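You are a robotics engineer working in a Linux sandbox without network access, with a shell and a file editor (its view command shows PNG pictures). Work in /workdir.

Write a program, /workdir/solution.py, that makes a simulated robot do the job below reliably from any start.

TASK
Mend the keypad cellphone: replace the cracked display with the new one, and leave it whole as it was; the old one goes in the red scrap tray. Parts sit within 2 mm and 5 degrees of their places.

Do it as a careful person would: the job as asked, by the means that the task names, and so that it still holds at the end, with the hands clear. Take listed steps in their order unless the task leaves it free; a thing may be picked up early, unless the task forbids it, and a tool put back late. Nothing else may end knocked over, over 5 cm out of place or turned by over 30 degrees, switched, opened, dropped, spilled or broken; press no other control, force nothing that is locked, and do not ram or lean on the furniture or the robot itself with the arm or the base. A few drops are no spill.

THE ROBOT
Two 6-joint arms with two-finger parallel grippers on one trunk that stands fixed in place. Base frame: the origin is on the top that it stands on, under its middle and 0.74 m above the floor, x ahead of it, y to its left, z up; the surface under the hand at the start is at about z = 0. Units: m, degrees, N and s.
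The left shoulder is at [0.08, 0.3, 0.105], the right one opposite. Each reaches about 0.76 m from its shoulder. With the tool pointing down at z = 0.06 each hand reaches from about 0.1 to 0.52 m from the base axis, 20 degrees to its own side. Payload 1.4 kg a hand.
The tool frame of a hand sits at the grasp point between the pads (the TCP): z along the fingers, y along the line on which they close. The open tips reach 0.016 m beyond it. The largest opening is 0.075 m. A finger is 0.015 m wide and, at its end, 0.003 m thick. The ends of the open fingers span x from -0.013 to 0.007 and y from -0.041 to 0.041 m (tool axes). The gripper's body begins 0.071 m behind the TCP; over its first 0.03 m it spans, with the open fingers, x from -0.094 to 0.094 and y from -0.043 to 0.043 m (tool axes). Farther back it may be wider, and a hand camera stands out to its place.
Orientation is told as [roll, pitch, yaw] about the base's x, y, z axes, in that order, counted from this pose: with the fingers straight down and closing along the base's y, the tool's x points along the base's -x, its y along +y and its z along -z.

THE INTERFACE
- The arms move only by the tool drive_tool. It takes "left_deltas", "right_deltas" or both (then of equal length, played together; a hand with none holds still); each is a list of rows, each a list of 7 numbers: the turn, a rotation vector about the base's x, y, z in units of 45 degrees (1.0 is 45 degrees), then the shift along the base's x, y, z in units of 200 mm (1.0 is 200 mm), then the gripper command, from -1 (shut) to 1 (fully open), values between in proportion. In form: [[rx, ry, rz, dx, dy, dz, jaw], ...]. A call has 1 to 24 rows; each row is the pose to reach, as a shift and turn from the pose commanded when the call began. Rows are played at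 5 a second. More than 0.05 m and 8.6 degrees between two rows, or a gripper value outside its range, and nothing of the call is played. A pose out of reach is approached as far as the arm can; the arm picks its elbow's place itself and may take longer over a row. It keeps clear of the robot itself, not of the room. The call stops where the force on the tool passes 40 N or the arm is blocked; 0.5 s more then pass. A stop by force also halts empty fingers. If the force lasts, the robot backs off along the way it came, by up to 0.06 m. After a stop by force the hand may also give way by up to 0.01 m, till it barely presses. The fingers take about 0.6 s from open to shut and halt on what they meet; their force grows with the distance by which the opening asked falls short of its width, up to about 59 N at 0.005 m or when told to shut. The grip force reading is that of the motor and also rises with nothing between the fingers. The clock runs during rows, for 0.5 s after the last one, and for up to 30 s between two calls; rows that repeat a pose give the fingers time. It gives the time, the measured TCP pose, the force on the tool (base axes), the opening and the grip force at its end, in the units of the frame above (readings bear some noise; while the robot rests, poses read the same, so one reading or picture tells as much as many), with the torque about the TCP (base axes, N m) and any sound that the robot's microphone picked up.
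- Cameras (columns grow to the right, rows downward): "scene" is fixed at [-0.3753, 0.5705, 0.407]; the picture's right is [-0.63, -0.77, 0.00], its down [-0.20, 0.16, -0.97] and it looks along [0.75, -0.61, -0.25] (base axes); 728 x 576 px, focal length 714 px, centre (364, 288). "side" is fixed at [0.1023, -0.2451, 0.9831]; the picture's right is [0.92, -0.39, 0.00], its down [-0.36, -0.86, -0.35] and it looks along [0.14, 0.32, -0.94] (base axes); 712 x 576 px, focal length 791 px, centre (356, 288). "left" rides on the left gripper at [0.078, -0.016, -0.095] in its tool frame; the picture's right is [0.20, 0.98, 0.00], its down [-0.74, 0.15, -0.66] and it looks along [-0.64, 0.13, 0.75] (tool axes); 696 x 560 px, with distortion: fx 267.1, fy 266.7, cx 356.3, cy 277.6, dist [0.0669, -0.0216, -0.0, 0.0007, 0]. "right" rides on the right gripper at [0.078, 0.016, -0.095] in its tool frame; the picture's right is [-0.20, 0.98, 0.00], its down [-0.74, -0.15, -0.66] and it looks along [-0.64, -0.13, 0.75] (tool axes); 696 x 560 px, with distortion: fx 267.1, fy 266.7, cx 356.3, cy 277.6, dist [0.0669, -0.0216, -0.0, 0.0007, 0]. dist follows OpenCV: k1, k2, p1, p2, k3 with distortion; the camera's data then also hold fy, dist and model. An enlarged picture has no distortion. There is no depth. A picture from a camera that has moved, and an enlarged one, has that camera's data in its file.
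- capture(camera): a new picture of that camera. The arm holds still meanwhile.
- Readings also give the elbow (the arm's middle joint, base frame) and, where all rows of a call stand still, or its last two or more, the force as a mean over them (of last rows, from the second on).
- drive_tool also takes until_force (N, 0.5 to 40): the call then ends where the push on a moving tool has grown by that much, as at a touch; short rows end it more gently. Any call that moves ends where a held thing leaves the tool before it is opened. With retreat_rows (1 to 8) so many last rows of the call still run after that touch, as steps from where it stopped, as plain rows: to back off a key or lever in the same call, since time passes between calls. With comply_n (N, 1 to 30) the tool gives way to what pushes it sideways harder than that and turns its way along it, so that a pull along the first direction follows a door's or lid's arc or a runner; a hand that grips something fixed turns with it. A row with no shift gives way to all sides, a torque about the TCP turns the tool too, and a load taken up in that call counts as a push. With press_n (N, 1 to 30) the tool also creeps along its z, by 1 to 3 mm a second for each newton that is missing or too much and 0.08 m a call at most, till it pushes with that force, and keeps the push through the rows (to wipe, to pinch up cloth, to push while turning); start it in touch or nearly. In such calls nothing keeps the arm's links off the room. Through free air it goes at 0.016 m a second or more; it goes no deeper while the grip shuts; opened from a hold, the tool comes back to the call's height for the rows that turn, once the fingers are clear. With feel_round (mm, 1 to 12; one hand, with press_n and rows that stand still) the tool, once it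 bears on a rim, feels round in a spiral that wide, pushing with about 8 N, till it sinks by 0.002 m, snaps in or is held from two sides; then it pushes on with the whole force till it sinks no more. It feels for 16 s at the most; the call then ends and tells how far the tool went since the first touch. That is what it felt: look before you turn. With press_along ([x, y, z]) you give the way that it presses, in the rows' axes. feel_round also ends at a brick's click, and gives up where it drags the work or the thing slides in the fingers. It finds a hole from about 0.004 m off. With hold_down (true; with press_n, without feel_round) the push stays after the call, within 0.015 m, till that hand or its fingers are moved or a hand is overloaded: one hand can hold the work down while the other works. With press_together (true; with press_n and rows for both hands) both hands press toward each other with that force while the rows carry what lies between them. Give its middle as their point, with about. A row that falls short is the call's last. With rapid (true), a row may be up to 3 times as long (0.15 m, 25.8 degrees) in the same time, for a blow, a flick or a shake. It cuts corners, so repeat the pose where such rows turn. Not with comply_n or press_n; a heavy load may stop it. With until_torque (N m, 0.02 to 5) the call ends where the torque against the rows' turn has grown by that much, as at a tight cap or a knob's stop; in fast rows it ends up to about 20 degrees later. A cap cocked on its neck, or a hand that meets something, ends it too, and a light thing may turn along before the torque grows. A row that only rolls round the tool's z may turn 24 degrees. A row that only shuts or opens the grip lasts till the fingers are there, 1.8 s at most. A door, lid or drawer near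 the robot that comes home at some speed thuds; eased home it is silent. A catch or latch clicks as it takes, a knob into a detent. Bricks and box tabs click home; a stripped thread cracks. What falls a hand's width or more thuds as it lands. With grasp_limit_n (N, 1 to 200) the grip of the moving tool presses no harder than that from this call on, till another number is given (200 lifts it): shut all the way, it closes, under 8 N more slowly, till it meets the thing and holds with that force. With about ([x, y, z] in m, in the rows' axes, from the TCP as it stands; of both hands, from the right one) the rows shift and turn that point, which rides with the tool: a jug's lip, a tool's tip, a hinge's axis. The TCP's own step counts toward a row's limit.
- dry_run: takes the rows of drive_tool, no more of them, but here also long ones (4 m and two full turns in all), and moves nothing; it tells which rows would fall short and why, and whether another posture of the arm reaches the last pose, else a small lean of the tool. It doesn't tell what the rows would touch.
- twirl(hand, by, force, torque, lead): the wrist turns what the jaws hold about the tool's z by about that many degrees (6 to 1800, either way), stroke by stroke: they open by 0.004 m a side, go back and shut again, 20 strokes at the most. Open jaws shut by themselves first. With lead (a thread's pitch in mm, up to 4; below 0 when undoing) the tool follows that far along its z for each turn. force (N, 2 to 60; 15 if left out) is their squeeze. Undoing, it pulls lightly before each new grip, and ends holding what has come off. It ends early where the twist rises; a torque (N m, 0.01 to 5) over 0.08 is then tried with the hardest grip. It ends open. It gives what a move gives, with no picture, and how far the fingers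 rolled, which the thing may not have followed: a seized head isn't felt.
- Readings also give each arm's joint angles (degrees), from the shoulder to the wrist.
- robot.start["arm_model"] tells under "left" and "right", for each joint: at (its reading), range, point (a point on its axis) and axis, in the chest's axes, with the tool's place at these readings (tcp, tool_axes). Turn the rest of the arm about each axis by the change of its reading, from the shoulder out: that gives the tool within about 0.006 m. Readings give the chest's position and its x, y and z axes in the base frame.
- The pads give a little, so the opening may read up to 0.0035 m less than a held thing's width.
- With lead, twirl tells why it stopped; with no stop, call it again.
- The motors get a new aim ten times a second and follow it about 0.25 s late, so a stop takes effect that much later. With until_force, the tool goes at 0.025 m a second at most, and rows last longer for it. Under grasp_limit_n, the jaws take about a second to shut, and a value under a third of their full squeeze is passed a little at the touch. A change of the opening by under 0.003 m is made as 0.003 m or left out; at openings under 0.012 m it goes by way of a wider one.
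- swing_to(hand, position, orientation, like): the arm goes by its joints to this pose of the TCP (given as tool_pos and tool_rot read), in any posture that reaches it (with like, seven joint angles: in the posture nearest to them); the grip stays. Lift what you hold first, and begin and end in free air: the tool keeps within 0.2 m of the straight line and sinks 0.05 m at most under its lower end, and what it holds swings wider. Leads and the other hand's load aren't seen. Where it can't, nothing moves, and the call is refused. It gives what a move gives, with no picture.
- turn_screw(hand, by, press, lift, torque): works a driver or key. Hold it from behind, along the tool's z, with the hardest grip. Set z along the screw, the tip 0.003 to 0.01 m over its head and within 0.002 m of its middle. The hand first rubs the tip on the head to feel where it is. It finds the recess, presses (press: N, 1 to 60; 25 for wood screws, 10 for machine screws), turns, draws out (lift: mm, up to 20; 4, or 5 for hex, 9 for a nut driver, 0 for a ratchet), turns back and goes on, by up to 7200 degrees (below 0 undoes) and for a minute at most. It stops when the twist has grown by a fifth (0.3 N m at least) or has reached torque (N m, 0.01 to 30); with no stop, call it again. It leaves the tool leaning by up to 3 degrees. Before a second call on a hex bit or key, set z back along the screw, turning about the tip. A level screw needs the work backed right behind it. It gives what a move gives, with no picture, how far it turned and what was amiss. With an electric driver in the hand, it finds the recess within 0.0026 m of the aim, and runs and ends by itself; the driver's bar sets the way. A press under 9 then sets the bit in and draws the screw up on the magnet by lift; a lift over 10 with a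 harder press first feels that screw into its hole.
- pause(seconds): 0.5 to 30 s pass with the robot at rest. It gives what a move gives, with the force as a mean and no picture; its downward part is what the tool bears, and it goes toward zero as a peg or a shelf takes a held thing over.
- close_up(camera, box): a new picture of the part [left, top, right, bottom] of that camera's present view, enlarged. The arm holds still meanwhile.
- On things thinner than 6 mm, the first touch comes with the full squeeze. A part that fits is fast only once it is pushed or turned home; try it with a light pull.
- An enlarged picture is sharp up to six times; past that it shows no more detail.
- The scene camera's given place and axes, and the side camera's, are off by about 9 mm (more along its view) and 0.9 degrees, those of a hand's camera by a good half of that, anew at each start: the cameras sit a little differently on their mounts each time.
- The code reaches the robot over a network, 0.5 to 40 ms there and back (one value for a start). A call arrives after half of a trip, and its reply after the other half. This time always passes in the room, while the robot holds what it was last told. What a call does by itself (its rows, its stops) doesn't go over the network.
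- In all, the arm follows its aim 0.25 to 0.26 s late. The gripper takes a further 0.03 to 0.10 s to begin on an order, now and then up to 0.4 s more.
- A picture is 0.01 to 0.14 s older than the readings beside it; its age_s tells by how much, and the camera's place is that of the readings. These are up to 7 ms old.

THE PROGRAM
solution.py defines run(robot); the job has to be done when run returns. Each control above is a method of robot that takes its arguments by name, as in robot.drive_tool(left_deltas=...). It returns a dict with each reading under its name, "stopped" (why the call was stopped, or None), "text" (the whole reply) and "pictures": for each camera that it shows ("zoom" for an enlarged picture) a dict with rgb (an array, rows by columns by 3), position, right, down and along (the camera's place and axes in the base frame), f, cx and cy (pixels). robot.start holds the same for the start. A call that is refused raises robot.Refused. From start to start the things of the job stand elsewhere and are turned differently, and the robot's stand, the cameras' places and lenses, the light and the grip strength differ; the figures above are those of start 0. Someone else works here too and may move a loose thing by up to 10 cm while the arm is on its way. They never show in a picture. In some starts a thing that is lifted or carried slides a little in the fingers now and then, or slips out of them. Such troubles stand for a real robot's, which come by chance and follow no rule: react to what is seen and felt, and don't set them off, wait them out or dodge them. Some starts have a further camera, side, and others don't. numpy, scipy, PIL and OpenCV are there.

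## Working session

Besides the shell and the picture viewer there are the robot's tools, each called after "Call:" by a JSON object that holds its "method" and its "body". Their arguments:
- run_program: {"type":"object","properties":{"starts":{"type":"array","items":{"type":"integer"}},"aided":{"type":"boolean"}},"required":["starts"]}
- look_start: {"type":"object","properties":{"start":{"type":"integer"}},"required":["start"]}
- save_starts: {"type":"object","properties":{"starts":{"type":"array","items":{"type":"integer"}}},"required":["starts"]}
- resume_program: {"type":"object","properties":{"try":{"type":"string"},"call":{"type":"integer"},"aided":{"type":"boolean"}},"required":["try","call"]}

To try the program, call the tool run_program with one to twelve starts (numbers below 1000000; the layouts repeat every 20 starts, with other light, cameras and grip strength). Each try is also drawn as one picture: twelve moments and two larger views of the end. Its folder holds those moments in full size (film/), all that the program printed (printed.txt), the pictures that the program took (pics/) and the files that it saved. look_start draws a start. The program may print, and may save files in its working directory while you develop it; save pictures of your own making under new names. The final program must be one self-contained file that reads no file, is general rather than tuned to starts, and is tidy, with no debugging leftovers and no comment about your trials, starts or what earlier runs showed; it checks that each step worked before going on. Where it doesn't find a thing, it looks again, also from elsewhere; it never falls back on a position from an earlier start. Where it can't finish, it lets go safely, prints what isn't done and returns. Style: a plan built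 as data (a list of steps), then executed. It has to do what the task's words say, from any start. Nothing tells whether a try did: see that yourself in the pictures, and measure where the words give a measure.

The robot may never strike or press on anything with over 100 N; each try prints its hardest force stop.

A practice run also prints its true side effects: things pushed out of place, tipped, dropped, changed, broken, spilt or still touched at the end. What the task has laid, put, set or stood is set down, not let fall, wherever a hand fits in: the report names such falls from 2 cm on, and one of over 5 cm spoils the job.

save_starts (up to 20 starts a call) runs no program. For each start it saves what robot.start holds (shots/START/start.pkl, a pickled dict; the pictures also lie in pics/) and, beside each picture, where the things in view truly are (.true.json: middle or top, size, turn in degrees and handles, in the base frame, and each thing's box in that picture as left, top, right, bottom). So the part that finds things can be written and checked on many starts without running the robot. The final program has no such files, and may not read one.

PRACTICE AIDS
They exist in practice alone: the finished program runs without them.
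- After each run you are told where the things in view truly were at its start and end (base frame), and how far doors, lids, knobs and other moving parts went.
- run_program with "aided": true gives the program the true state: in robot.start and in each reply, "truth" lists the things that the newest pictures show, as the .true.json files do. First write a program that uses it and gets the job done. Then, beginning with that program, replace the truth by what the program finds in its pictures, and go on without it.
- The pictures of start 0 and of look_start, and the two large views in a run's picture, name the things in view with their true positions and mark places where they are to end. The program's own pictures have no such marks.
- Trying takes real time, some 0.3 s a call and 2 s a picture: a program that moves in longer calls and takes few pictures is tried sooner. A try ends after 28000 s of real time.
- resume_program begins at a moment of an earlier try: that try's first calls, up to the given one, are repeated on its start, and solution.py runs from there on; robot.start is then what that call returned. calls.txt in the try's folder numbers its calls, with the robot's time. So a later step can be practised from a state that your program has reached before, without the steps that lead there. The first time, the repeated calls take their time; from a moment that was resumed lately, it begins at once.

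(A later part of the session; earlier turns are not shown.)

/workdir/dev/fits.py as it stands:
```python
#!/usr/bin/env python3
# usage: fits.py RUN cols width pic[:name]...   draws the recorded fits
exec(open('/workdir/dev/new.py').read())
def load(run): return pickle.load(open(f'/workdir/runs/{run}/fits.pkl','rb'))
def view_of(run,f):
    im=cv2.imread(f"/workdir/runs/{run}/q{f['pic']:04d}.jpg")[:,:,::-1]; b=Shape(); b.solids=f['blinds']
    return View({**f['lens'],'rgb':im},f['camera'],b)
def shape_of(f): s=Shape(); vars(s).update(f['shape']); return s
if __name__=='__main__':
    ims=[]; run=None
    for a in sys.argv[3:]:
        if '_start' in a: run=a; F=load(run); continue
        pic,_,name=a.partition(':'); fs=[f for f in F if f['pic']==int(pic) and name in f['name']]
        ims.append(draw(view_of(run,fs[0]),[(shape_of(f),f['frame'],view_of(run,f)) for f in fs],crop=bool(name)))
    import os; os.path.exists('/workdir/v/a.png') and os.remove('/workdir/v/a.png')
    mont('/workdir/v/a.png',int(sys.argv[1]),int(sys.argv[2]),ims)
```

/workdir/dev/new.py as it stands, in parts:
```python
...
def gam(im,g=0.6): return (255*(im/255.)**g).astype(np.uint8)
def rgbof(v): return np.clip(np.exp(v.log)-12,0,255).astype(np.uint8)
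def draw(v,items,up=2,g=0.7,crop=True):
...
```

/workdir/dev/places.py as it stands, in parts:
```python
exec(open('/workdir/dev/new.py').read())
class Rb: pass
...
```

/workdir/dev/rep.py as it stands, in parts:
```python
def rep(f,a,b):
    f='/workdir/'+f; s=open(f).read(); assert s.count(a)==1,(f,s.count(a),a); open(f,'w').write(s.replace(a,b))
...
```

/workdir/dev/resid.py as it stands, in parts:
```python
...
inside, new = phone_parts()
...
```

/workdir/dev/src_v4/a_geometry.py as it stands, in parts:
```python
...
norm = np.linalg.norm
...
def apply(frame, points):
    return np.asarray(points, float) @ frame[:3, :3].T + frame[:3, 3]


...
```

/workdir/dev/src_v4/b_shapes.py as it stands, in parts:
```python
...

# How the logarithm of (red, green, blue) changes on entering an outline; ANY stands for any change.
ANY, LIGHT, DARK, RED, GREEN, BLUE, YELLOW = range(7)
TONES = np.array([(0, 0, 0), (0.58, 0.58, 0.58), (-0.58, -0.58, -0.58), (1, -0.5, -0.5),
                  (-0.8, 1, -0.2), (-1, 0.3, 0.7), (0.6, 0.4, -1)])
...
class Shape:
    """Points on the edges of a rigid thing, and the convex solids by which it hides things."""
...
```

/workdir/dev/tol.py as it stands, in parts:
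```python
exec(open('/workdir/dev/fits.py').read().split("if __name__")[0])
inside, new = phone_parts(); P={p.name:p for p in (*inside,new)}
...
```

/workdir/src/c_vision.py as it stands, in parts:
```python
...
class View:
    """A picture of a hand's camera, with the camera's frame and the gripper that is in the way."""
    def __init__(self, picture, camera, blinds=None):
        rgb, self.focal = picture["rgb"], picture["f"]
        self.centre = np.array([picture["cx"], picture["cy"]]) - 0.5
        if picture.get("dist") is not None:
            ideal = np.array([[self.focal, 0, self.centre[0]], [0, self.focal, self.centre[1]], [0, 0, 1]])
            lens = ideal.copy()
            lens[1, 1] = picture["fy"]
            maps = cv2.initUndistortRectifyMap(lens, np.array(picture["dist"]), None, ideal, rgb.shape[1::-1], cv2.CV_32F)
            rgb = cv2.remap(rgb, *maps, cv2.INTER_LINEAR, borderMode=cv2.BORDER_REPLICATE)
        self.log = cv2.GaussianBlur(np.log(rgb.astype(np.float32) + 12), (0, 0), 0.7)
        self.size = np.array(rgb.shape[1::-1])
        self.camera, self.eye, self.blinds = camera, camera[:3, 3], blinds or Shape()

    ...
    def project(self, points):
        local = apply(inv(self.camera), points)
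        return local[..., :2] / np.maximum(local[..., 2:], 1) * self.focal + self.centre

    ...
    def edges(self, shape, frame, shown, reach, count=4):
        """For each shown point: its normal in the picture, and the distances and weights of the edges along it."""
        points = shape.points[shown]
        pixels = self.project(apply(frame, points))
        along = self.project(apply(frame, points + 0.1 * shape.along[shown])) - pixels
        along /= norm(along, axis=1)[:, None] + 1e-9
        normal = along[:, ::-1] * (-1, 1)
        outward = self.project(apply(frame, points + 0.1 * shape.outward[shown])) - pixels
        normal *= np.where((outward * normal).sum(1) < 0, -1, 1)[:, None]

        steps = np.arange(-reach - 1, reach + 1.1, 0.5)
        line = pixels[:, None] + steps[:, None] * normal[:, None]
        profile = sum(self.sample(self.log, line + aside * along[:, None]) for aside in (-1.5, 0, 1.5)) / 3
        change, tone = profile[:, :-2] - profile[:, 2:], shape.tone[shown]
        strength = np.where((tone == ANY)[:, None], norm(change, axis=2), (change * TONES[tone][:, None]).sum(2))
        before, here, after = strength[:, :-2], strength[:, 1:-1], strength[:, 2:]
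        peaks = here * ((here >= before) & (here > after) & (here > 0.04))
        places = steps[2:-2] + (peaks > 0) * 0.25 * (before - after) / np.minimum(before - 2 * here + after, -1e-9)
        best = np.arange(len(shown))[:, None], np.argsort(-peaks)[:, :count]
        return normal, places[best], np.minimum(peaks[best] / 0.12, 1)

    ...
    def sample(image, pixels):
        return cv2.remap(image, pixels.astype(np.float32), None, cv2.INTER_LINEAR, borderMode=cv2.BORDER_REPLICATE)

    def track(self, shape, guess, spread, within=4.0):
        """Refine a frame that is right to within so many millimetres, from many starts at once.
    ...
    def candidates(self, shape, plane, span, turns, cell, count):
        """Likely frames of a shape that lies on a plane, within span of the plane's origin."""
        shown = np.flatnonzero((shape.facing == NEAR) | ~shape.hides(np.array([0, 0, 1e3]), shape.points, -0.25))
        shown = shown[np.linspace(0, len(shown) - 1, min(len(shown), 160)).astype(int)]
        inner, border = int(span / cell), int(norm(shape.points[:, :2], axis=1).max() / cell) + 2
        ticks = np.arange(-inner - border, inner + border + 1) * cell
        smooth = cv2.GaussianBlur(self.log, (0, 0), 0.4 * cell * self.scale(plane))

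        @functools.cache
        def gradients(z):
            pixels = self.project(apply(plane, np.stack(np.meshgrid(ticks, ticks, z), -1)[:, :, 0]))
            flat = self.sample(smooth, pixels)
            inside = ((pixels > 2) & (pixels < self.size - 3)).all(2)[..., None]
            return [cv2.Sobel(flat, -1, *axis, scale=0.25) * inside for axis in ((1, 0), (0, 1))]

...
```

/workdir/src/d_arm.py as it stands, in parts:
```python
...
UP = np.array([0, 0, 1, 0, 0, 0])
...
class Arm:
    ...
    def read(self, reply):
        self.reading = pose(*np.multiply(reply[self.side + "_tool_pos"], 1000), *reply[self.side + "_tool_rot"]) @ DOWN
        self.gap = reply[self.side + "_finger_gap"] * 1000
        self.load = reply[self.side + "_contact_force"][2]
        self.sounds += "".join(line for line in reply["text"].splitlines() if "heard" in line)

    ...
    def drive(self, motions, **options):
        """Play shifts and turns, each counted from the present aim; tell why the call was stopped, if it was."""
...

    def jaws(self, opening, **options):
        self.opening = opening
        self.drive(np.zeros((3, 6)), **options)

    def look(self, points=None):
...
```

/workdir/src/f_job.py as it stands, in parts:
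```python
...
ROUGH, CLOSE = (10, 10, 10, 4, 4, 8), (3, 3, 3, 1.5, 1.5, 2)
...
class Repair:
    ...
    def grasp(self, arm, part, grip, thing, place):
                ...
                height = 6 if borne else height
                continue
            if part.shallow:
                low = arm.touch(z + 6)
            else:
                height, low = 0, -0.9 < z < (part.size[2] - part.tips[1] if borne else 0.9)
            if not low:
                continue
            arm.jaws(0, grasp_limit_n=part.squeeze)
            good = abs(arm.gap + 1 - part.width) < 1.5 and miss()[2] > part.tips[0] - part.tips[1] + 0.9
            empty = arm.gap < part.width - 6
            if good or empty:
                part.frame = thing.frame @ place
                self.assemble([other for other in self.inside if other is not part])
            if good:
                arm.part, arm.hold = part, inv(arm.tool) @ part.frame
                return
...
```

```bash
cd /workdir; awk '$1>=349' runs/023_start54/log.txt | grep -E "MISS|press|SEATED|heard|q352|q348" | cut -c1-210; for f in runs/02[03]_*/log.txt; do echo -n "$(basename $(dirname $f)) "; grep -B1 "press_n" $f | grep MISS | awk '{printf "%s %s %s %s | ", $(NF-12),$(NF-11),$(NF-10),""}'; echo; done; python3 dev/fits.py 2 800 023_start54 352 348
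```

```text
 349    l 15x[0.00 0.00 0.00 0.00 0.00 0.00] {'press_n': 25, 'press_along': [0, 0, -1]} SEAT [-1.85 -2.18 -2.24 -0.15 0.07 -0.19] F [1.0, -1.4, 24.2] gap 46.1  ['heard: snap']
 352   track q352 chassis 0.90/342 moved [-0.39 -0.37 2.60 -0.76 -0.39 -0.13] at [355.28 101.32 26.70 -0.76 -0.39 -92.58] 0.0s
 352   track q352 phone 0.67/198 moved [-0.11 -0.09 0.88 0.07 -0.01 -0.01] at [355.55 101.03 0.88 0.07 -0.01 -92.46] 0.0s
 352 SEATED chassis True [-0.27 -0.25 1.72 -0.83 -0.37 -0.12]
 373 MISS battery [-3.00 -0.65 8.18 0.13 0.65 0.73] hold [0.04 -0.09 0.54 -0.03 0.62 -0.54]
 375 MISS battery [0.06 -0.47 7.11 0.23 0.46 0.14] hold [0.05 -0.08 0.51 0.03 0.65 -0.54]
 378 MISS battery [0.14 0.22 0.48 0.43 0.36 0.18] hold [0.00 -0.09 0.65 -0.17 0.83 -0.68]
 381 SEATED battery True [-0.11 -0.05 0.65 -0.08 0.14 -0.45]
 404 MISS back cover [0.16 0.68 10.98 0.70 0.55 0.33] hold [-1.59 -0.82 -0.25 3.57 -0.47 0.36]
 406 MISS back cover [-0.26 -0.39 7.76 0.13 -0.12 0.59] hold [-1.61 -0.80 -0.15 3.58 -0.37 0.36]
 408 MISS back cover [-1.47 -0.13 6.88 -0.09 -0.45 -0.02] hold [-1.61 -0.79 -0.15 3.55 -0.38 0.34]
 410 MISS back cover [0.57 -0.90 6.08 -0.07 0.09 -0.36] hold [-1.59 -0.84 -0.14 3.56 -0.37 0.31]
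 412 MISS back cover [-0.25 0.46 6.84 0.18 0.31 0.03] hold [-1.62 -0.81 -0.13 3.54 -0.38 0.30]
 415 MISS back cover [-0.48 -0.03 3.18 -0.70 -0.20 -0.18] hold [-1.62 -0.80 -0.17 3.57 -0.39 0.31]
 417 MISS back cover [0.76 1.40 6.56 0.78 0.53 0.20] hold [-1.59 -0.72 -0.24 3.44 -0.50 0.28]
 419 MISS back cover [-0.10 -0.95 4.66 -0.24 -0.21 0.18] hold [-1.61 -0.82 -0.15 3.57 -0.41 0.29]
 421 MISS back cover [-0.09 -0.27 7.25 0.17 0.13 0.01] hold [-1.60 -0.79 -0.15 3.55 -0.41 0.31]
 424 MISS back cover [-1.01 0.18 1.80 -0.08 -0.32 0.18] hold [-1.62 -0.80 -0.16 3.57 -0.40 0.31]
 425    l 15x[0.00 0.00 0.00 0.00 0.00 0.00] {'press_n': 25, 'press_along': [0, 0, -1]} SEAT [-2.67 -1.31 -3.81 -0.09 -0.22 0.08] F [-3.0, -3.4, 24.4] gap 47.0  ['heard: snap']
 428 SEATED back cover True [-0.01 0.06 -0.10 -0.64 0.06 0.31]
020_start20 [-0.46 -0.09 1.16  | [-0.24 -0.32 1.24  | 
020_start21 [-0.42 -0.16 1.23  | [-0.37 -0.01 1.28  | 
020_start22 [-0.01 0.40 1.62  | [0.06 0.41 1.40  | 
020_start23 [0.24 -0.01 1.34  | [-0.77 -0.29 3.69  | 
020_start24 [-0.16 -0.07 1.28  | [-0.21 0.15 1.00  | 
020_start25 [0.28 0.32 1.84  | [0.19 0.38 1.55  | 
020_start28 
020_start33 [-0.35 0.11 1.07  | [-0.39 -0.00 1.62  | 
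020_start34 [-0.29 0.02 1.24  | [-0.27 0.24 1.17  | 
020_start35 
020_start38 [0.04 0.42 1.63  | [0.14 0.24 2.87  | 
020_start39 
023_start28 [0.23 0.01 1.19  | [-0.42 -0.19 1.08  | 
023_start33 [0.04 0.44 1.09  | [0.16 -0.06 1.43  | 
023_start35 [-0.49 -0.08 1.27  | [-0.52 0.02 2.05  | 
023_start39 [-0.45 0.11 1.16  | [-0.34 -0.12 1.06  | 
023_start48 [0.00 0.20 1.20  | [0.11 -0.01 1.45  | 
023_start54 [-0.47 -0.28 3.06  | [-1.01 0.18 1.80  | 
```

View /workdir/v/a.png

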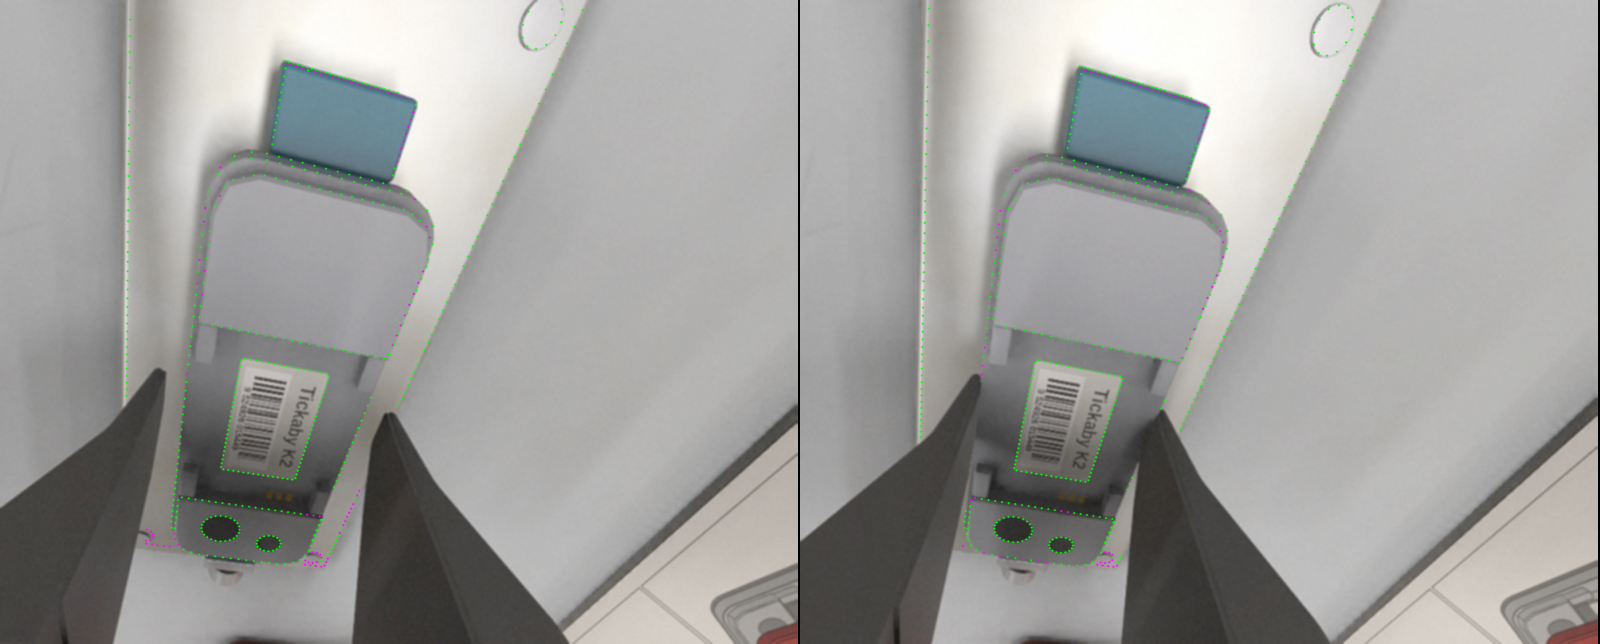

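```bash
cd /workdir; grep -E " (search|track) " runs/023_start35/log.txt | grep -E " 0\.[0-6][0-9]/" | cut -c1-150; awk '$1>=150 && $1<=166' runs/023_start35/log.txt | cut -c1-200
```

```text
  10   search q10 spare part's rest 0.61/66 moved [197.86 49.43 0.22 8.85 5.10 113.74] at [366.35 -76.03 0.22 8.85 5.10 179.13] 0.2s
  11   search q11 spare part's rest 0.24/67 moved [-0.58 0.23 -2.00 -0.39 0.59 179.07] at [367.09 -76.57 -1.66 -9.15 -4.65 -1.88] 0.2s
  13   search q13 spare part's rest 0.52/81 moved [84.45 -72.13 4.65 -11.23 -4.17 -89.26] at [364.66 -79.61 4.65 -11.23 -4.17 1.33] 0.3s
  14   search q14 spare part's rest 0.45/89 moved [-7.64 -1.08 -0.12 -1.59 -0.12 -90.21] at [357.06 -80.87 4.18 2.70 -11.30 -89.72] 0.2s
  26   search q26 phone 0.19/511 moved [156.08 -165.97 -6.82 -14.84 -1.41 -50.45] at [282.18 100.78 -6.82 -14.84 -1.41 -105.74] 1.4s
  28   search q28 phone 0.58/435 moved [76.88 -7.17 -0.19 -1.23 2.68 175.66] at [304.06 108.49 -0.19 -1.23 2.68 90.60] 1.4s
  29   search q29 phone 0.67/590 moved [1.80 1.49 2.99 -1.82 1.81 -179.99] at [302.48 110.41 2.68 -0.59 -0.87 -89.36] 1.3s
  36   search q36 phone 0.54/490 moved [-0.82 0.57 2.16 1.99 1.05 0.10] at [302.33 113.27 2.41 0.06 0.33 -89.26] 1.1s
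  41   track q41 phone 0.68/438 moved [-1.08 0.76 -0.26 -0.15 0.15 0.28] at [302.45 113.21 -0.26 -0.15 0.15 -89.11] 0.1s
  64   search q64 phone 0.68/688 moved [1.99 -1.19 3.98 -0.43 -0.86 -0.41] at [301.22 110.89 3.98 -0.43 -0.86 -89.49] 1.1s
  86   search q86 phone 0.67/717 moved [-0.78 -0.21 0.39 -0.10 0.40 -0.18] at [302.44 113.64 0.39 -0.10 0.40 -89.32] 1.2s
 110   search q110 phone 0.65/733 moved [1.66 0.77 -2.46 2.04 -0.40 -0.15] at [303.18 111.23 -2.46 2.04 -0.40 -89.29] 0.9s
 123   search q123 ribbed rest 0.65/216 moved [-1.52 -0.31 -3.01 -0.50 1.05 0.32] at [299.57 334.89 -3.01 -0.50 1.05 -89.20] 0.3s
 126   search q126 ribbed rest 0.65/210 moved [0.82 0.26 0.07 -0.10 0.11 -0.24] at [299.84 334.07 -2.96 -0.60 1.16 -89.44] 0.2s
 162   search q162 cracked display 0.04/165 moved [-9.16 8.90 0.45 12.12 0.07 72.22] at [257.15 -19.90 -0.20 11.03 0.37 -14.24] 0.2s
 243   search q243 new display 0.68/120 moved [0.16 0.11 -0.25 0.35 -0.18 0.20] at [302.46 95.68 26.70 0.44 -0.17 -88.83] 0.1s
 246   search q246 new display 0.64/120 moved [0.23 0.09 -0.28 0.32 -0.25 -0.03] at [302.77 94.90 23.01 0.82 -0.58 -88.97] 0.1s
 268   search q268 board 0.66/184 moved [-0.46 -0.17 0.78 -0.96 0.33 0.07] at [301.45 113.49 42.09 0.04 1.08 -89.08] 0.1s
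 277   search q277 board 0.69/185 moved [-0.18 -0.12 0.37 0.91 0.31 -0.09] at [302.40 112.78 26.56 1.11 0.12 -89.29] 0.2s
 283   search q283 chassis 0.68/358 moved [-1.16 0.98 0.36 -1.32 -0.24 0.11] at [260.32 473.33 2.56 -0.05 0.84 1.40] 0.5s
 150    l 20x[0.00 0.00 -25.00 0.00 0.00 0.00] {'until_force': 5} T [248.80 -27.40 19.86 -0.03 0.46 -88.70] F [-0.3, 0.0, 2.0] gap 34.1 stopped in row 15 (left hand): the force on the tool changed by 
 151    l 20x[0.00 0.00 -25.00 0.00 0.00 0.00] {'until_force': 5} T [249.40 -27.70 19.86 -0.03 0.46 -88.60] F [-0.7, -1.0, 1.1] gap 34.1 stopped in row 2 (left hand): the force on the tool changed by 
 152    l 2x[0.00 0.00 2.00 0.00 0.00 0.00]  T [249.90 -29.00 22.06 0.07 0.35 -88.50] F [-3.0, 3.3, -0.4] gap 34.1  
 153    l 3x[0.00 0.00 0.00 0.00 0.00 0.00]  T [249.40 -28.60 21.86 0.17 0.46 -88.70] F [-0.3, 1.2, 0.2] gap 47.1  
 154    l 7x[-0.75 1.30 18.00 0.00 0.00 0.00]  T [248.90 -27.40 37.16 0.07 0.56 -88.69] F [0.0, -1.0, -1.5] gap 47.1  
 155   search q155 cracked display 0.94/162 moved [0.65 -0.34 -1.51 0.51 -1.27 -0.20] at [249.70 -30.47 3.09 0.22 -0.96 -88.76] 0.2s
 155 -- pick_up cracked display right t=229.4
 155 -- grasp right cracked display cracked display t=229.4
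 156    l 5x[0.00 0.00 42.84 -0.00 -0.00 0.00]  T [249.00 -27.60 80.16 0.07 0.66 -88.68] F [0.6, -0.4, -1.9] gap 47.1  
 157    l 24x[76.90 374.49 50.70 1.52 -3.46 38.69]  T [328.30 346.70 132.66 3.01 2.15 -49.16] F [3.4, -0.6, 0.5] gap 47.1  
 158    r 20x[-71.66 314.95 -49.28 1.40 1.32 40.94]  T [250.29 -32.63 81.18 -0.48 1.24 91.58] F [-2.5, -4.4, -1.0] gap 41.0  
 159   search q159 cracked display 0.83/191 moved [-0.94 -0.87 -3.47 -0.81 0.03 2.31] at [248.83 -29.60 -0.40 -0.62 -0.94 -86.45] 0.3s
 160    r 5x[-1.29 3.33 -1.18 0.30 1.09 1.96]  T [248.99 -29.13 79.68 0.23 0.86 92.69] F [-2.5, -4.4, -0.5] gap 41.0  
 161    r 5x[0.17 0.10 -46.69 -0.07 0.38 0.86]  T [247.39 -28.83 33.28 0.93 0.97 93.39] F [-0.1, 0.2, 0.4] gap 41.0  
 162   search q162 cracked display 0.04/165 moved [-9.16 8.90 0.45 12.12 0.07 72.22] at [257.15 -19.90 -0.20 11.03 0.37 -14.24] 0.2s
 162 !! Lost('the cracked display is not where it was')
 162 truth new display [184.0, 37.0, 14.0] -120.0 0; grey chassis [259.0, 473.0, 6.0] 0.0 0; red back cover [376.0, 335.0, 10.0] -90.0 0; spare part rest [184.0, 37.0, 6.0] -120.0 0; ribbed parts rest
 162 == recover  t=244.5
 163    r 5x[0.00 0.00 46.72 0.00 0.00 -0.00]  T [249.29 -27.93 75.98 0.84 0.88 93.49] F [-0.1, 0.0, -2.5] gap 41.0  
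 163 -- find_again cracked display t=246.4
 163 -- find cracked display   t=246.4
 164    r 5x[0.00 0.00 4.02 0.00 -0.00 -0.00]  T [249.29 -27.23 80.58 0.84 0.78 93.49] F [0.2, 0.1, -1.8] gap 41.0  
 165    r 7x[-34.93 -50.14 47.80 0.33 -2.61 20.68]  T [213.19 -75.63 129.48 -0.88 0.82 113.80] F [2.4, 2.2, 0.5] gap 41.0  
 166   search q166 cracked display 0.85/191 moved [-15.14 13.87 -0.73 0.01 -4.38 160.60] at [206.61 -95.08 -0.73 0.01 -4.38 -85.60] 0.3s
 166   search q166 cracked display 0.88/191 moved [-15.25 13.89 -14.65 0.05 -3.51 160.51] at [206.64 -95.19 -0.65 0.05 -3.51 -85.69] 0.3s
 166   search q166 cracked display 0.88/191 moved [-15.30 13.88 -28.43 0.54 -4.02 160.60] at [206.67 -95.23 -0.43 0.54 -4.02 -85.60] 0.3s
```

```bash
cd /workdir; python3 dev/fits.py 2 800 023_start35 36 110 246 268
```

```text
(no output)
```

View /workdir/v/a.png

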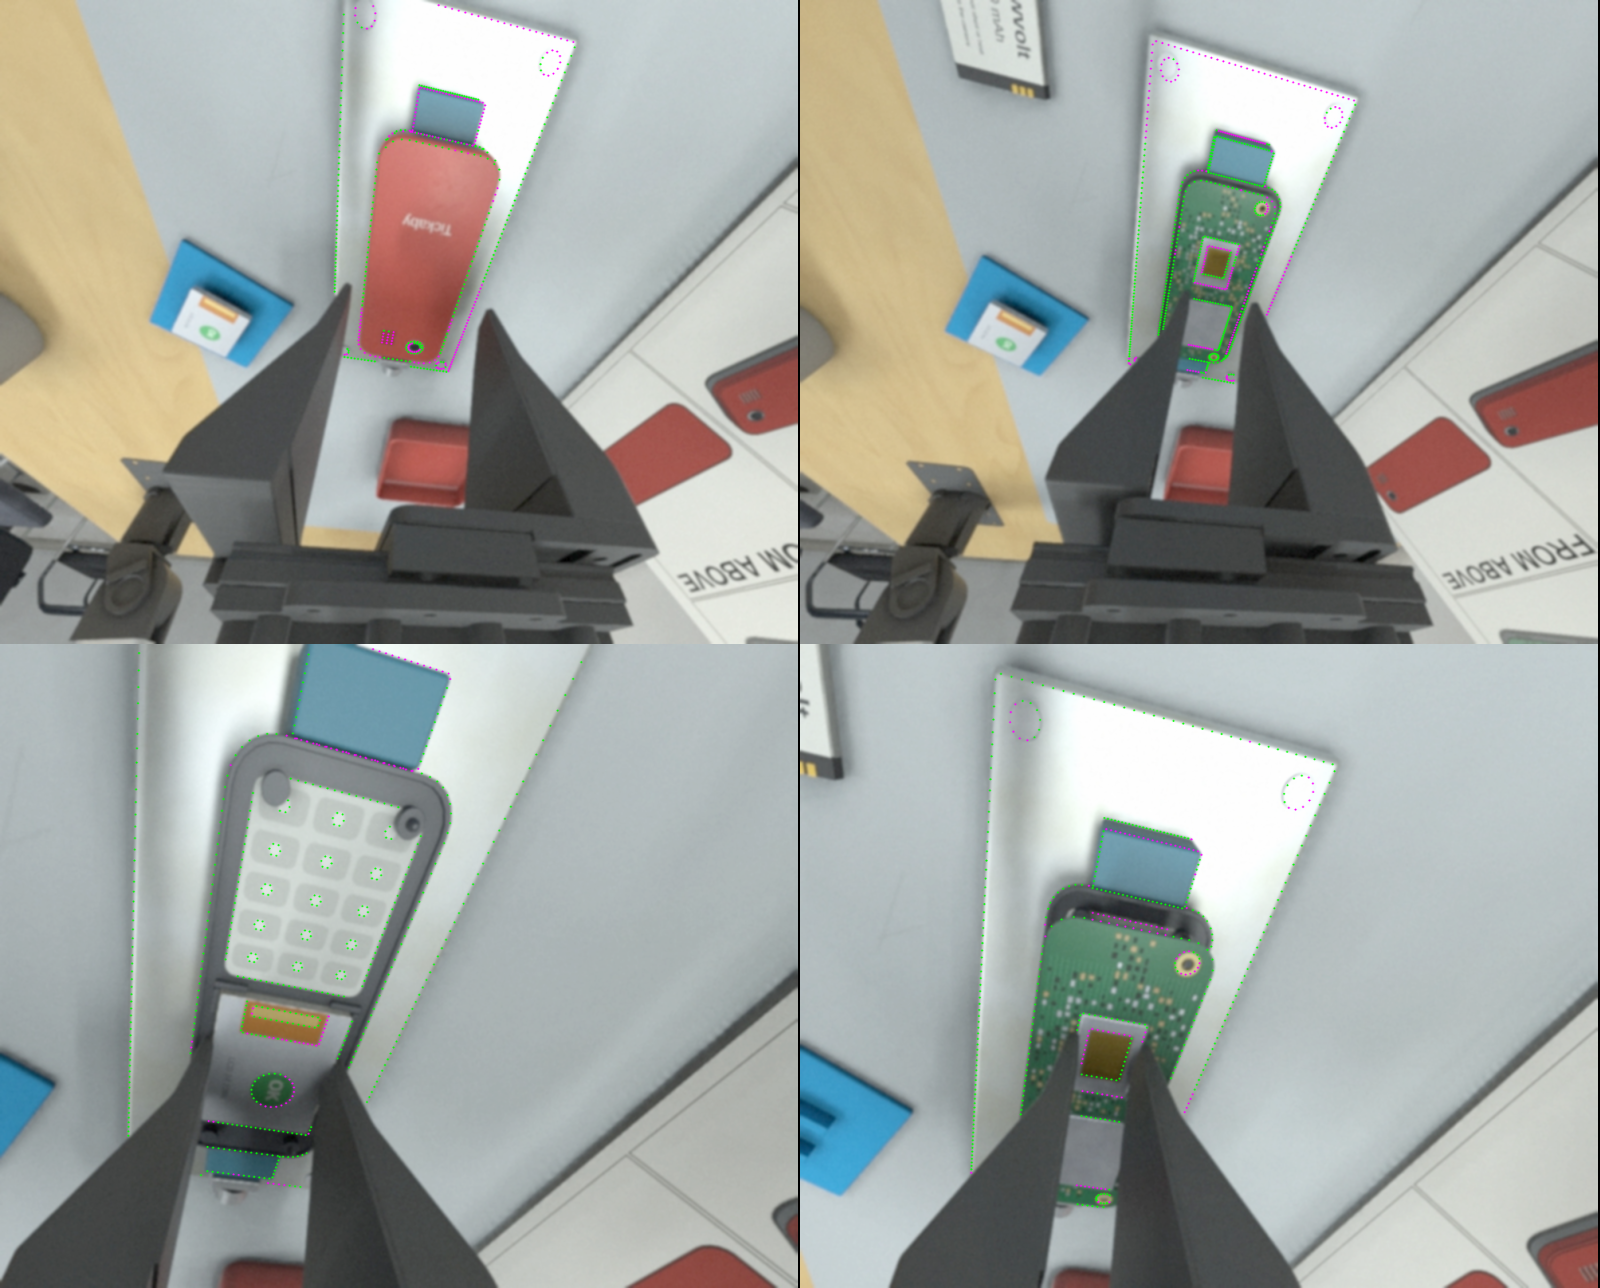

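```bash
cd /workdir; export OMP_NUM_THREADS=1 OPENBLAS_NUM_THREADS=1; cat dev/groups.py; cat dev/tol.py; cat > dev/lin.py <<'E'
import sys; a=sys.argv[1:]; sys.argv=sys.argv[:1]
src=open('/workdir/dev/fits.py').read().split("if __name__")[0]; exec(src)
import glob,collections
class V2(View):
    def __init__(s,picture,camera,blinds=None):
        View.__init__(s,picture,camera,blinds)
        rgb=picture['rgb']; s.lin=cv2.GaussianBlur(rgb.astype(np.float32)+12,(0,0),0.7)
    def edges(self, shape, frame, shown, reach, count=4):
        points = shape.points[shown]
        pixels = self.project(apply(frame, points))
        along = self.project(apply(frame, points + 0.1 * shape.along[shown])) - pixels
        along /= norm(along, axis=1)[:, None] + 1e-9
        normal = along[:, ::-1] * (-1, 1)
        outward = self.project(apply(frame, points + 0.1 * shape.outward[shown])) - pixels
        normal *= np.where((outward * normal).sum(1) < 0, -1, 1)[:, None]
        steps = np.arange(-reach - 1, reach + 1.1, 0.5)
        line = pixels[:, None] + steps[:, None] * normal[:, None]
        profile = sum(self.sample(self.lin, line + aside * along[:, None]) for aside in (-1.5, 0, 1.5)) / 3
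        profile = profile / profile.mean(1, keepdims=True)
        change, tone = profile[:, :-2] - profile[:, 2:], shape.tone[shown]
        strength = np.where((tone == ANY)[:, None], norm(change, axis=2), (change * TONES[tone][:, None]).sum(2))
        before, here, after = strength[:, :-2], strength[:, 1:-1], strength[:, 2:]
        peaks = here * ((here >= before) & (here > after) & (here > 0.04))
        places = steps[2:-2] + (peaks > 0) * 0.25 * (before - after) / np.minimum(before - 2 * here + after, -1e-9)
        best = np.arange(len(shown))[:, None], np.argsort(-peaks)[:, :count]
        return normal, places[best], np.minimum(peaks[best] / 0.12, 1)
def vof(cls,run,f):
    im=cv2.imread(f"/workdir/runs/{run}/q{f['pic']:04d}.jpg")[:,:,::-1]; b=Shape(); b.solids=f['blinds']
    return cls({**f['lens'],'rgb':im},f['camera'],b)
if __name__=='__main__':
  for d in sorted(sum((glob.glob(f'/workdir/runs/{x}*') for x in a),[])):
    run=d.split('/')[-1]; R=collections.defaultdict(list)
    for f in load(run)[::2]:
        if f['share']>0.5 and f['lens'].get('dist') is None and not f['name'].startswith('shape'):
            s=shape_of(f); R[f['name']].append([vof(c,run,f).track(s,f['frame'],CLOSE).share for c in (View,V2)])
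    print(run,*[f"{k[:5]} {np.mean(v,0)[0]*100:.0f}>{np.mean(v,0)[1]*100:.0f}({np.min(v,0)[0]*100:.0f}>{np.min(v,0)[1]*100:.0f})" for k,v in sorted(R.items()) if k[:3] not in('scr','spa')])
E
time python3 dev/lin.py 023 020_start2
```

```text
#!/usr/bin/env python3
# usage: groups.py NAME INSIDE_COUNT runs...   per-edge-group hit rates of the present model at recorded (refitted) frames
exec(open('/workdir/dev/fits.py').read().split("if __name__")[0])
name, ninside = sys.argv[1], int(sys.argv[2]); runs = sys.argv[3:]
inside, new = phone_parts()
M = {p.name: p.shape for p in (*inside, new)}
M.update({'ribbed rest': ribbed_rest(), 'scrap tray': scrap_tray(), "spare part's rest": spare_rest()})
M['phone'] = sum((p.shape.placed(p.seat) for p in inside[:ninside]), vice())
S = M[name]
key = [(round(float(z), 2), int(t), int(f)) for z, t, f in zip(S.points[:, 2], S.tone, S.facing)]
keys = list(dict.fromkeys(key)); gid = np.array([keys.index(k) for k in key])
table = {}
for run in runs:
    F = [f for f in load(run) if f['name'] == name and f['share'] > 0.58 and (name != 'phone' or (len(f['inside']) == ninside and 'new display' not in f['inside'][:1] or len(f['inside']) == ninside > 1))]
    F = F[::max(1, len(F) // 8)]
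    hit, seen, sh = np.zeros(len(keys)), np.zeros(len(keys)), []
    for f in F:
        v = view_of(run, f); fit = v.track(S, f['frame'], CLOSE, 1.5); i = v.visible(S, fit.frame)
        n, p, w = v.edges(S, fit.frame, i, 2); met = ((w > 0) & (abs(p) < max(0.8, 0.25 * v.scale(fit.frame)))).any(1)
        np.add.at(hit, gid[i], met); np.add.at(seen, gid[i], 1); sh.append(met.mean())
    if F: table[run] = hit, seen, len(F), min(sh), np.mean(sh)
T = 'ANY LIGHT DARK RED GREEN BLUE YELLOW'.split()
print(' ' * 26, ' '.join(f"{r.split('start')[1]:>4}" for r in table))
for g, k in enumerate(keys):
    n = sum(t[1][g] for t in table.values()) / sum(t[2] for t in table.values())
    if n > 0.5: print(f"z{k[0]:6.2f} {T[k[1]]:6} {['ALL','NEAR','FAR'][k[2]]:4} n{n:5.0f}", ' '.join(f"{t[0][g] / t[1][g] * 100:4.0f}" if t[1][g] else '   -' for t in table.values()))
print('mean'.ljust(26), ' '.join(f"{t[4] * 100:4.0f}" for t in table.values()))
print('min'.ljust(26), ' '.join(f"{t[3] * 100:4.0f}" for t in table.values()))
exec(open('/workdir/dev/fits.py').read().split("if __name__")[0])
inside, new = phone_parts(); P={p.name:p for p in (*inside,new)}
M = {p.name: p.shape for p in (*inside, new)}
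M.update({'ribbed rest': ribbed_rest(), 'scrap tray': scrap_tray(), "spare part's rest": spare_rest()})
out={}
for run in sys.argv[1:]:
    for f in load(run):
        if f['kind']!='search' or f['count']<30: continue
        if f['share']>0.8 and np.random.rand()>0.15: continue
        S=M.get(f['name']) or sum((P[n].shape.placed(P[n].seat) for n in f['inside']),vice())
        v=view_of(run,f); fit=v.track(S,f['frame'],CLOSE,1.5); i=v.visible(S,fit.frame)
        if len(i)<20: continue
        n,p,w=v.edges(S,fit.frame,i,3); sc=v.scale(fit.frame)
        sh=[((w>0)&(abs(p)<max(0.8,t*sc))).any(1).mean() for t in (0.25,0.35,0.45)]
        out.setdefault(f['name'],[]).append((f['share'],*sh,run[4:].replace('start',''),f['pic'],sc))
for k,l in out.items():
    print(k,len(l)); l.sort()
    print('   ','; '.join(f"{a[4]}/{a[5]} {a[0]*100:.0f}>{a[1]*100:.0f},{a[2]*100:.0f},{a[3]*100:.0f}" for a in l if 0.3<a[0]<0.68)[:2500])
020_start20 back  95>99(92>99) batte 96>95(90>90) board 98>98(96>97) chass 88>88(85>84) crack 98>98(95>97) new d 99>100(96>98) phone 85>85(76>75) ribbe 99>99(99>99)
020_start21 back  96>97(93>95) batte 95>95(83>86) board 98>98(97>97) chass 92>91(84>83) crack 99>100(98>99) new d 97>99(83>90) phone 86>87(74>75) ribbe 79>79(79>79)
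020_start22 back  92>97(85>88) batte 96>97(89>90) board 99>99(98>98) chass 91>91(87>87) crack 98>97(95>94) new d 100>100(100>100) phone 86>85(76>73) ribbe 97>96(96>93)
020_start23 back  97>97(96>96) batte 98>99(96>95) board 97>98(94>96) chass 90>90(83>80) crack 99>99(96>95) new d 97>100(87>100) phone 85>85(74>74) ribbe 86>86(60>60)
020_start24 back  93>98(81>90) batte 95>96(88>93) board 96>98(92>96) chass 91>91(88>88) crack 99>99(98>98) new d 98>100(90>100) phone 87>86(70>69) ribbe 99>100(99>100)
020_start25 back  94>98(87>97) batte 94>96(82>89) board 96>98(92>92) chass 85>86(79>80) crack 98>98(96>96) new d 92>100(84>99) phone 82>83(70>70) ribbe 90>91(79>79)
020_start28 back  89>96(82>90) batte 97>95(97>95) board 98>98(93>93) chass 93>93(93>93) crack 97>98(91>94) new d 100>100(100>100) phone 87>90(71>70) ribbe 99>99(99>99)
023_start28 back  89>97(83>92) batte 89>91(82>82) board 98>98(97>97) chass 88>88(84>83) crack 98>99(96>97) new d 96>100(85>100) phone 87>88(75>76) ribbe 90>91(78>80)
023_start33 back  96>99(91>98) batte 98>98(92>93) board 96>96(89>90) chass 92>92(87>86) crack 98>98(93>95) new d 100>100(100>100) phone 87>86(71>71) ribbe 86>87(80>80)
023_start35 back  79>95(71>83) batte 93>95(84>87) board 76>92(65>82) chass 78>81(67>75) crack 93>98(77>94) new d 79>98(65>92) phone 74>79(67>68) ribbe 84>85(65>66)
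023_start39 back  92>98(85>97) batte 91>92(81>84) board 98>99(96>98) chass 93>92(90>89) crack 98>98(96>94) new d 99>99(97>97) phone 86>85(78>78) ribbe 87>88(72>72)
023_start48 back  92>98(88>96) batte 97>97(93>93) board 98>99(98>98) chass 94>93(89>89) crack 98>98(97>96) new d 99>99(91>92) phone 88>86(82>82) ribbe 99>99(98>98)
023_start54 back  97>99(94>99) batte 93>95(83>88) board 94>97(87>91) chass 89>88(78>77) crack 99>99(98>98) new d 97>100(89>98) phone 86>86(79>75) ribbe 96>96(95>96)
real	2m13.810s
user	2m6.876s
sys	0m6.656s
```

```bash
cd /workdir; export OMP_NUM_THREADS=1 OPENBLAS_NUM_THREADS=1; cat > /tmp/e.py <<'E'
exec(open('dev/rep.py').read())
rep('src/c_vision.py','self.log = cv2.GaussianBlur(np.log(rgb.astype(np.float32) + 12), (0, 0), 0.7)','self.image = cv2.GaussianBlur(rgb.astype(np.float32) + 12, (0, 0), 0.7)')
rep('src/c_vision.py','''        profile = sum(self.sample(self.log, line + aside * along[:, None]) for aside in (-1.5, 0, 1.5)) / 3
''','''        profile = sum(self.sample(self.image, line + aside * along[:, None]) for aside in (-1.5, 0, 1.5))
        profile /= profile.mean(1, keepdims=True)
''')
rep('src/c_vision.py','cv2.GaussianBlur(self.log, (0, 0), 0.4','cv2.GaussianBlur(np.log(self.image), (0, 0), 0.4')
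rep('src/b_shapes.py','# How the logarithm of (red, green, blue) changes on entering an outline;','# By what shares (red, green, blue) change on entering an outline;')
rep('dev/new.py','np.exp(v.log)-12','v.image-12')
rep('src/d_arm.py','''    def jaws(self, opening, **options):
        self.opening = opening
        self.drive(np.zeros((3, 6)), **options)
''','''    def jaws(self, opening, sink=0, **options):
        self.opening = opening
        self.drive([-UP * sink] * 3, **options)
''')
rep('src/f_job.py','arm.jaws(0, grasp_limit_n=part.squeeze)','arm.jaws(0, sink=1.2 * part.shallow, grasp_limit_n=part.squeeze)')
E
python3 /tmp/e.py; cat dev/resid.py
```

```text
#!/usr/bin/env python3
exec(open('/workdir/dev/fits.py').read().split("if __name__")[0])
name, ninside = sys.argv[1], int(sys.argv[2]); runs = sys.argv[3:]
inside, new = phone_parts()
M = {p.name: p.shape for p in (*inside, new)}
M.update({'ribbed rest': ribbed_rest(), 'scrap tray': scrap_tray(), "spare part's rest": spare_rest()})
M['phone'] = sum((p.shape.placed(p.seat) for p in inside[:ninside]), vice())
S = M[name]
side = [('+x','+y','-x','-y')[int(round(np.arctan2(o[1],o[0])/np.pi*2))%4] if abs(o[:2]).max()>0.99 else 'oo' for o in S.outward]
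key = [(round(float(z), 2), int(t), int(f), s) for z, t, f, s in zip(S.points[:, 2], S.tone, S.facing, side)]
keys = list(dict.fromkeys(key)); gid = np.array([keys.index(k) for k in key])
table = {}
for run in runs:
    F = [f for f in load(run) if f['name'] == name and f['share'] > 0.58 and (name != 'phone' or (len(f['inside']) == ninside and 'new display' not in f['inside'][:1] or len(f['inside']) == ninside > 1))]
    F = F[::max(1, len(F) // 8)]; res = [[] for k in keys]
    for f in F:
        v = view_of(run, f); fit = v.track(S, f['frame'], CLOSE, 1.5); i = v.visible(S, fit.frame); sc = v.scale(fit.frame)
        n, p, w = v.edges(S, fit.frame, i, max(2, round(1.2 * sc)))
        for g, pp, ww in zip(gid[i], p[:, 0], w[:, 0]): res[g].append(pp / sc if ww > 0 else np.nan)
    if F: table[run] = res, len(F)
T = 'ANY LIGHT DARK RED GREEN BLUE YELLOW'.split()
print(' ' * 28, ' '.join(f"{r.split('start')[1]:>5}" for r in table))
for g, k in enumerate(keys):
    n = sum(len(t[0][g]) for t in table.values()) / sum(t[1] for t in table.values())
    allr = np.array(sum((t[0][g] for t in table.values()), []))
    if n > 3: print(f"z{k[0]:6.2f} {T[k[1]]:6} {['ALL','NEAR','FAR'][k[2]]:4} {k[3]} n{n:4.0f}", ' '.join(f"{np.nanmedian(t[0][g]):5.2f}" if np.isfinite(t[0][g]).sum() > 3 else '    -' for t in table.values()), f"| {np.nanmedian(allr):5.2f} none {np.isnan(allr).mean():.2f}")
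```

```bash
cd /workdir; export OMP_NUM_THREADS=1 OPENBLAS_NUM_THREADS=1; R="023_start28 023_start33 023_start35 023_start39 023_start48 023_start54 020_start20 020_start22 020_start25"; (for n in "new display" board chassis battery "back cover"; do echo $n; python3 dev/resid.py "$n" 0 $R; done) > /tmp/r1.txt & (python3 dev/resid.py phone 0 $R; python3 dev/resid.py "ribbed rest" 0 $R) > /tmp/r2.txt; wait; cat /tmp/r1.txt /tmp/r2.txt | awk '{ if ($0 ~ /\|/) { split($0,a,"|"); n=split(substr(a[1],29),v," "); lo=9; hi=-9; for(i=1;i<=n;i++) if (v[i]!="-") { if (v[i]<lo) lo=v[i]; if (v[i]>hi) hi=v[i] } print substr($0,1,29), a[2], lo, hi } else if ($0 !~ /^   /) print }'
```

```text
new display
z  3.80 ANY    FAR  +y n  20    0.00 none 0.01 0.00 0.01
z  3.80 ANY    FAR  -y n  12   -0.00 none 0.00 -0.01 0.01
z  3.80 ANY    FAR  +x n  22   -0.00 none 0.00 -0.00 -0.00
z  3.80 YELLOW ALL  +y n   8    0.03 none 0.00 -0.03 0.09
z  3.80 YELLOW ALL  -y n   8    0.02 none 0.00 -0.02 0.09
z  3.80 YELLOW ALL  +x n  18    0.05 none 0.00 -0.01 0.10
z  3.80 LIGHT  ALL  -x n  12    0.01 none 0.00 0.00 0.01
z  3.80 LIGHT  ALL  +x n  12   -0.01 none 0.00 -0.03 0.02
z  3.80 GREEN  ALL  oo n  16   -0.01 none 0.00 -0.05 0.01
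board
z  1.00 ANY    ALL  oo n  11    0.18 none 0.00 0.14 0.22
z  1.00 ANY    ALL  +y n  26   -0.01 none 0.00 -0.03 -0.00
z  1.00 ANY    ALL  -x n  14   -0.00 none 0.00 -0.02 0.02
z  1.00 ANY    ALL  -y n  27    0.00 none 0.01 -0.02 0.01
z  1.00 ANY    ALL  +x n   9   -0.02 none 0.00 -0.10 -0.00
z  2.75 LIGHT  ALL  +y n  23   -0.01 none 0.00 -0.03 0.04
z  2.75 LIGHT  ALL  -x n  26    0.01 none 0.00 -0.04 0.09
z  2.75 LIGHT  ALL  -y n  17   -0.01 none 0.00 -0.05 0.07
z  2.75 LIGHT  ALL  +x n  25   -0.00 none 0.00 -0.03 0.07
z  2.75 YELLOW ALL  +y n  10    0.12 none 0.00 0.01 0.16
z  2.75 YELLOW ALL  -x n   8    0.07 none 0.00 -0.09 0.16
z  2.75 YELLOW ALL  -y n  10    0.07 none 0.00 -0.03 0.12
z  2.75 YELLOW ALL  +x n   8    0.14 none 0.00 0.08 0.19
z  1.00 LIGHT  ALL  oo n  30   -0.01 none 0.00 -0.03 0.05
chassis
z  0.25 ANY    NEAR oo n   5    0.16 none 0.06 0.12 0.30
z  0.25 ANY    NEAR -x n  12   -0.03 none 0.06 -0.07 -0.00
z  6.95 ANY    FAR  oo n   5    0.03 none 0.05 -0.01 0.07
z  6.95 ANY    FAR  +y n  25    0.00 none 0.05 -0.12 0.15
z  6.95 ANY    FAR  -y n  27   -0.02 none 0.05 -0.14 0.05
z  6.95 LIGHT  NEAR oo n   5    0.12 none 0.15 0.03 0.30
z  6.95 LIGHT  NEAR -x n  12    0.01 none 0.05 -0.04 0.05
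z 12.10 ANY    FAR  +y n  16    0.01 none 0.05 -0.02 0.03
z 12.10 ANY    FAR  oo n  10   -0.04 none 0.02 -0.06 -0.00
z 12.10 ANY    FAR  -y n  16    0.05 none 0.00 -0.11 0.09
z 12.10 LIGHT  NEAR oo n   9   -0.09 none 0.02 -0.30 -0.05
z 12.10 LIGHT  NEAR -x n  14    0.01 none 0.00 0.00 0.03
z 12.10 LIGHT  ALL  +x n  22   -0.01 none 0.00 -0.07 0.07
z 12.10 ANY    FAR  +x n  11    0.02 none 0.03 -0.01 0.08
z 12.10 LIGHT  ALL  -x n  22   -0.64 none 0.00 -0.86 -0.01
z  7.10 LIGHT  ALL  +y n  24   -0.00 none 0.00 -0.02 0.03
z  7.10 LIGHT  ALL  -x n  15   -0.00 none 0.00 -0.02 0.03
z  7.10 LIGHT  ALL  -y n  24    0.00 none 0.00 -0.02 0.04
z  7.10 LIGHT  ALL  +x n  15    0.01 none 0.00 -0.01 0.04
z 12.70 DARK   ALL  oo n  32    0.01 none 0.00 -0.05 0.05
battery
z  5.50 LIGHT  FAR  +y n  23    0.00 none 0.04 -0.01 0.00
z  5.50 LIGHT  FAR  -y n  13   -0.01 none 0.01 -0.02 0.03
z  5.50 LIGHT  ALL  +x n  33    0.00 none 0.00 0.00 0.00
z  5.50 DARK   ALL  -x n   9   -0.00 none 0.00 -0.00 -0.00
z  5.50 DARK   ALL  -y n   9    0.01 none 0.01 0.00 0.06
z  5.50 YELLOW ALL  +y n   6   -0.00 none 0.03 -0.05 0.19
z  5.50 YELLOW ALL  -y n   6   -0.09 none 0.06 -0.25 -0.00
back cover
z  6.00 RED    FAR  oo n  11    0.02 none 0.00 0.00 0.05
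z  6.00 RED    FAR  +y n  33   -0.01 none 0.00 -0.01 -0.00
z  6.00 RED    FAR  -y n  27   -0.00 none 0.00 -0.01 -0.00
z  6.00 RED    FAR  +x n  11   -0.02 none 0.00 -0.08 0.04
z  6.95 ANY    NEAR oo n   5    0.18 none 0.04 0.14 0.27
z  6.95 ANY    NEAR -x n  12   -0.01 none 0.02 -0.02 -0.00
z  7.35 DARK   ALL  -x n  15   -0.01 none 0.02 -0.02 0.01
z  7.35 BLUE   ALL  oo n  16   -0.07 none 0.00 -0.11 -0.01
z  7.35 DARK   ALL  oo n  16   -0.01 none 0.00 -0.12 0.05
z  4.80 ANY    FAR  +y n  51   -0.01 none 0.00 -0.03 0.02
z  4.80 ANY    FAR  -y n  57   -0.00 none 0.00 -0.02 0.02
z  4.80 ANY    FAR  +x n  10    0.19 none 0.06 -0.04 0.51
z 23.10 LIGHT  NEAR -y n   9    0.14 none 0.04 0.02 0.24
z 23.10 LIGHT  NEAR +x n   8   -1.01 none 0.17 -1.15 -0.99
z 23.10 BLUE   FAR  +y n  18    0.09 none 0.00 -0.04 0.21
z 23.10 BLUE   FAR  -x n  12   -0.20 none 0.00 -0.44 -0.00
z 23.10 BLUE   FAR  +x n  26   -0.15 none 0.02 -0.47 0.81
z 23.65 DARK   FAR  oo n  17    0.10 none 0.00 0.01 0.21
z 23.65 DARK   FAR  +y n  31    0.04 none 0.00 -0.02 0.11
z 23.65 DARK   FAR  -x n   6    0.87 none 0.13 0.83 1.13
z 23.65 DARK   FAR  -y n  34    0.01 none 0.00 -0.03 0.10
z 23.65 DARK   FAR  +x n  11   -0.29 none 0.00 -0.40 -0.16
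z 22.00 ANY    NEAR oo n   4    0.06 none 0.00 -0.00 0.22
z 23.90 LIGHT  ALL  +y n  38   -0.00 none 0.00 -0.06 0.06
z 23.90 LIGHT  ALL  -x n  16   -0.05 none 0.00 -0.10 -0.00
z 23.90 LIGHT  ALL  -y n  38    0.02 none 0.00 -0.00 0.03
z 23.90 LIGHT  ALL  +x n  20   -0.06 none 0.00 -0.13 0.01
z 23.90 LIGHT  ALL  oo n  58    0.02 none 0.01 -0.01 0.09
z  1.20 BLUE   NEAR -x n  19   -0.02 none 0.00 -0.05 -0.01
z  1.20 BLUE   NEAR +x n   4   -0.04 none 0.00 -0.04 -0.02
z  3.00 BLUE   FAR  +y n  22    0.04 none 0.16 0.02 0.11
z  3.00 BLUE   FAR  -x n  13   -0.02 none 0.01 -0.05 0.01
z  3.00 BLUE   FAR  -y n  22    0.01 none 0.02 0.00 0.04
z  3.00 BLUE   FAR  +x n  25    0.01 none 0.00 -0.01 0.03
z 12.00 LIGHT  ALL  +y n   9   -0.03 none 0.27 -0.13 0.05
z 12.00 LIGHT  ALL  -x n  36    0.02 none 0.17 -0.04 0.07
z 12.00 LIGHT  ALL  -y n   9   -0.04 none 0.27 -0.15 0.05
z 12.00 LIGHT  ALL  +x n  36   -0.03 none 0.22 -0.07 0.00
```

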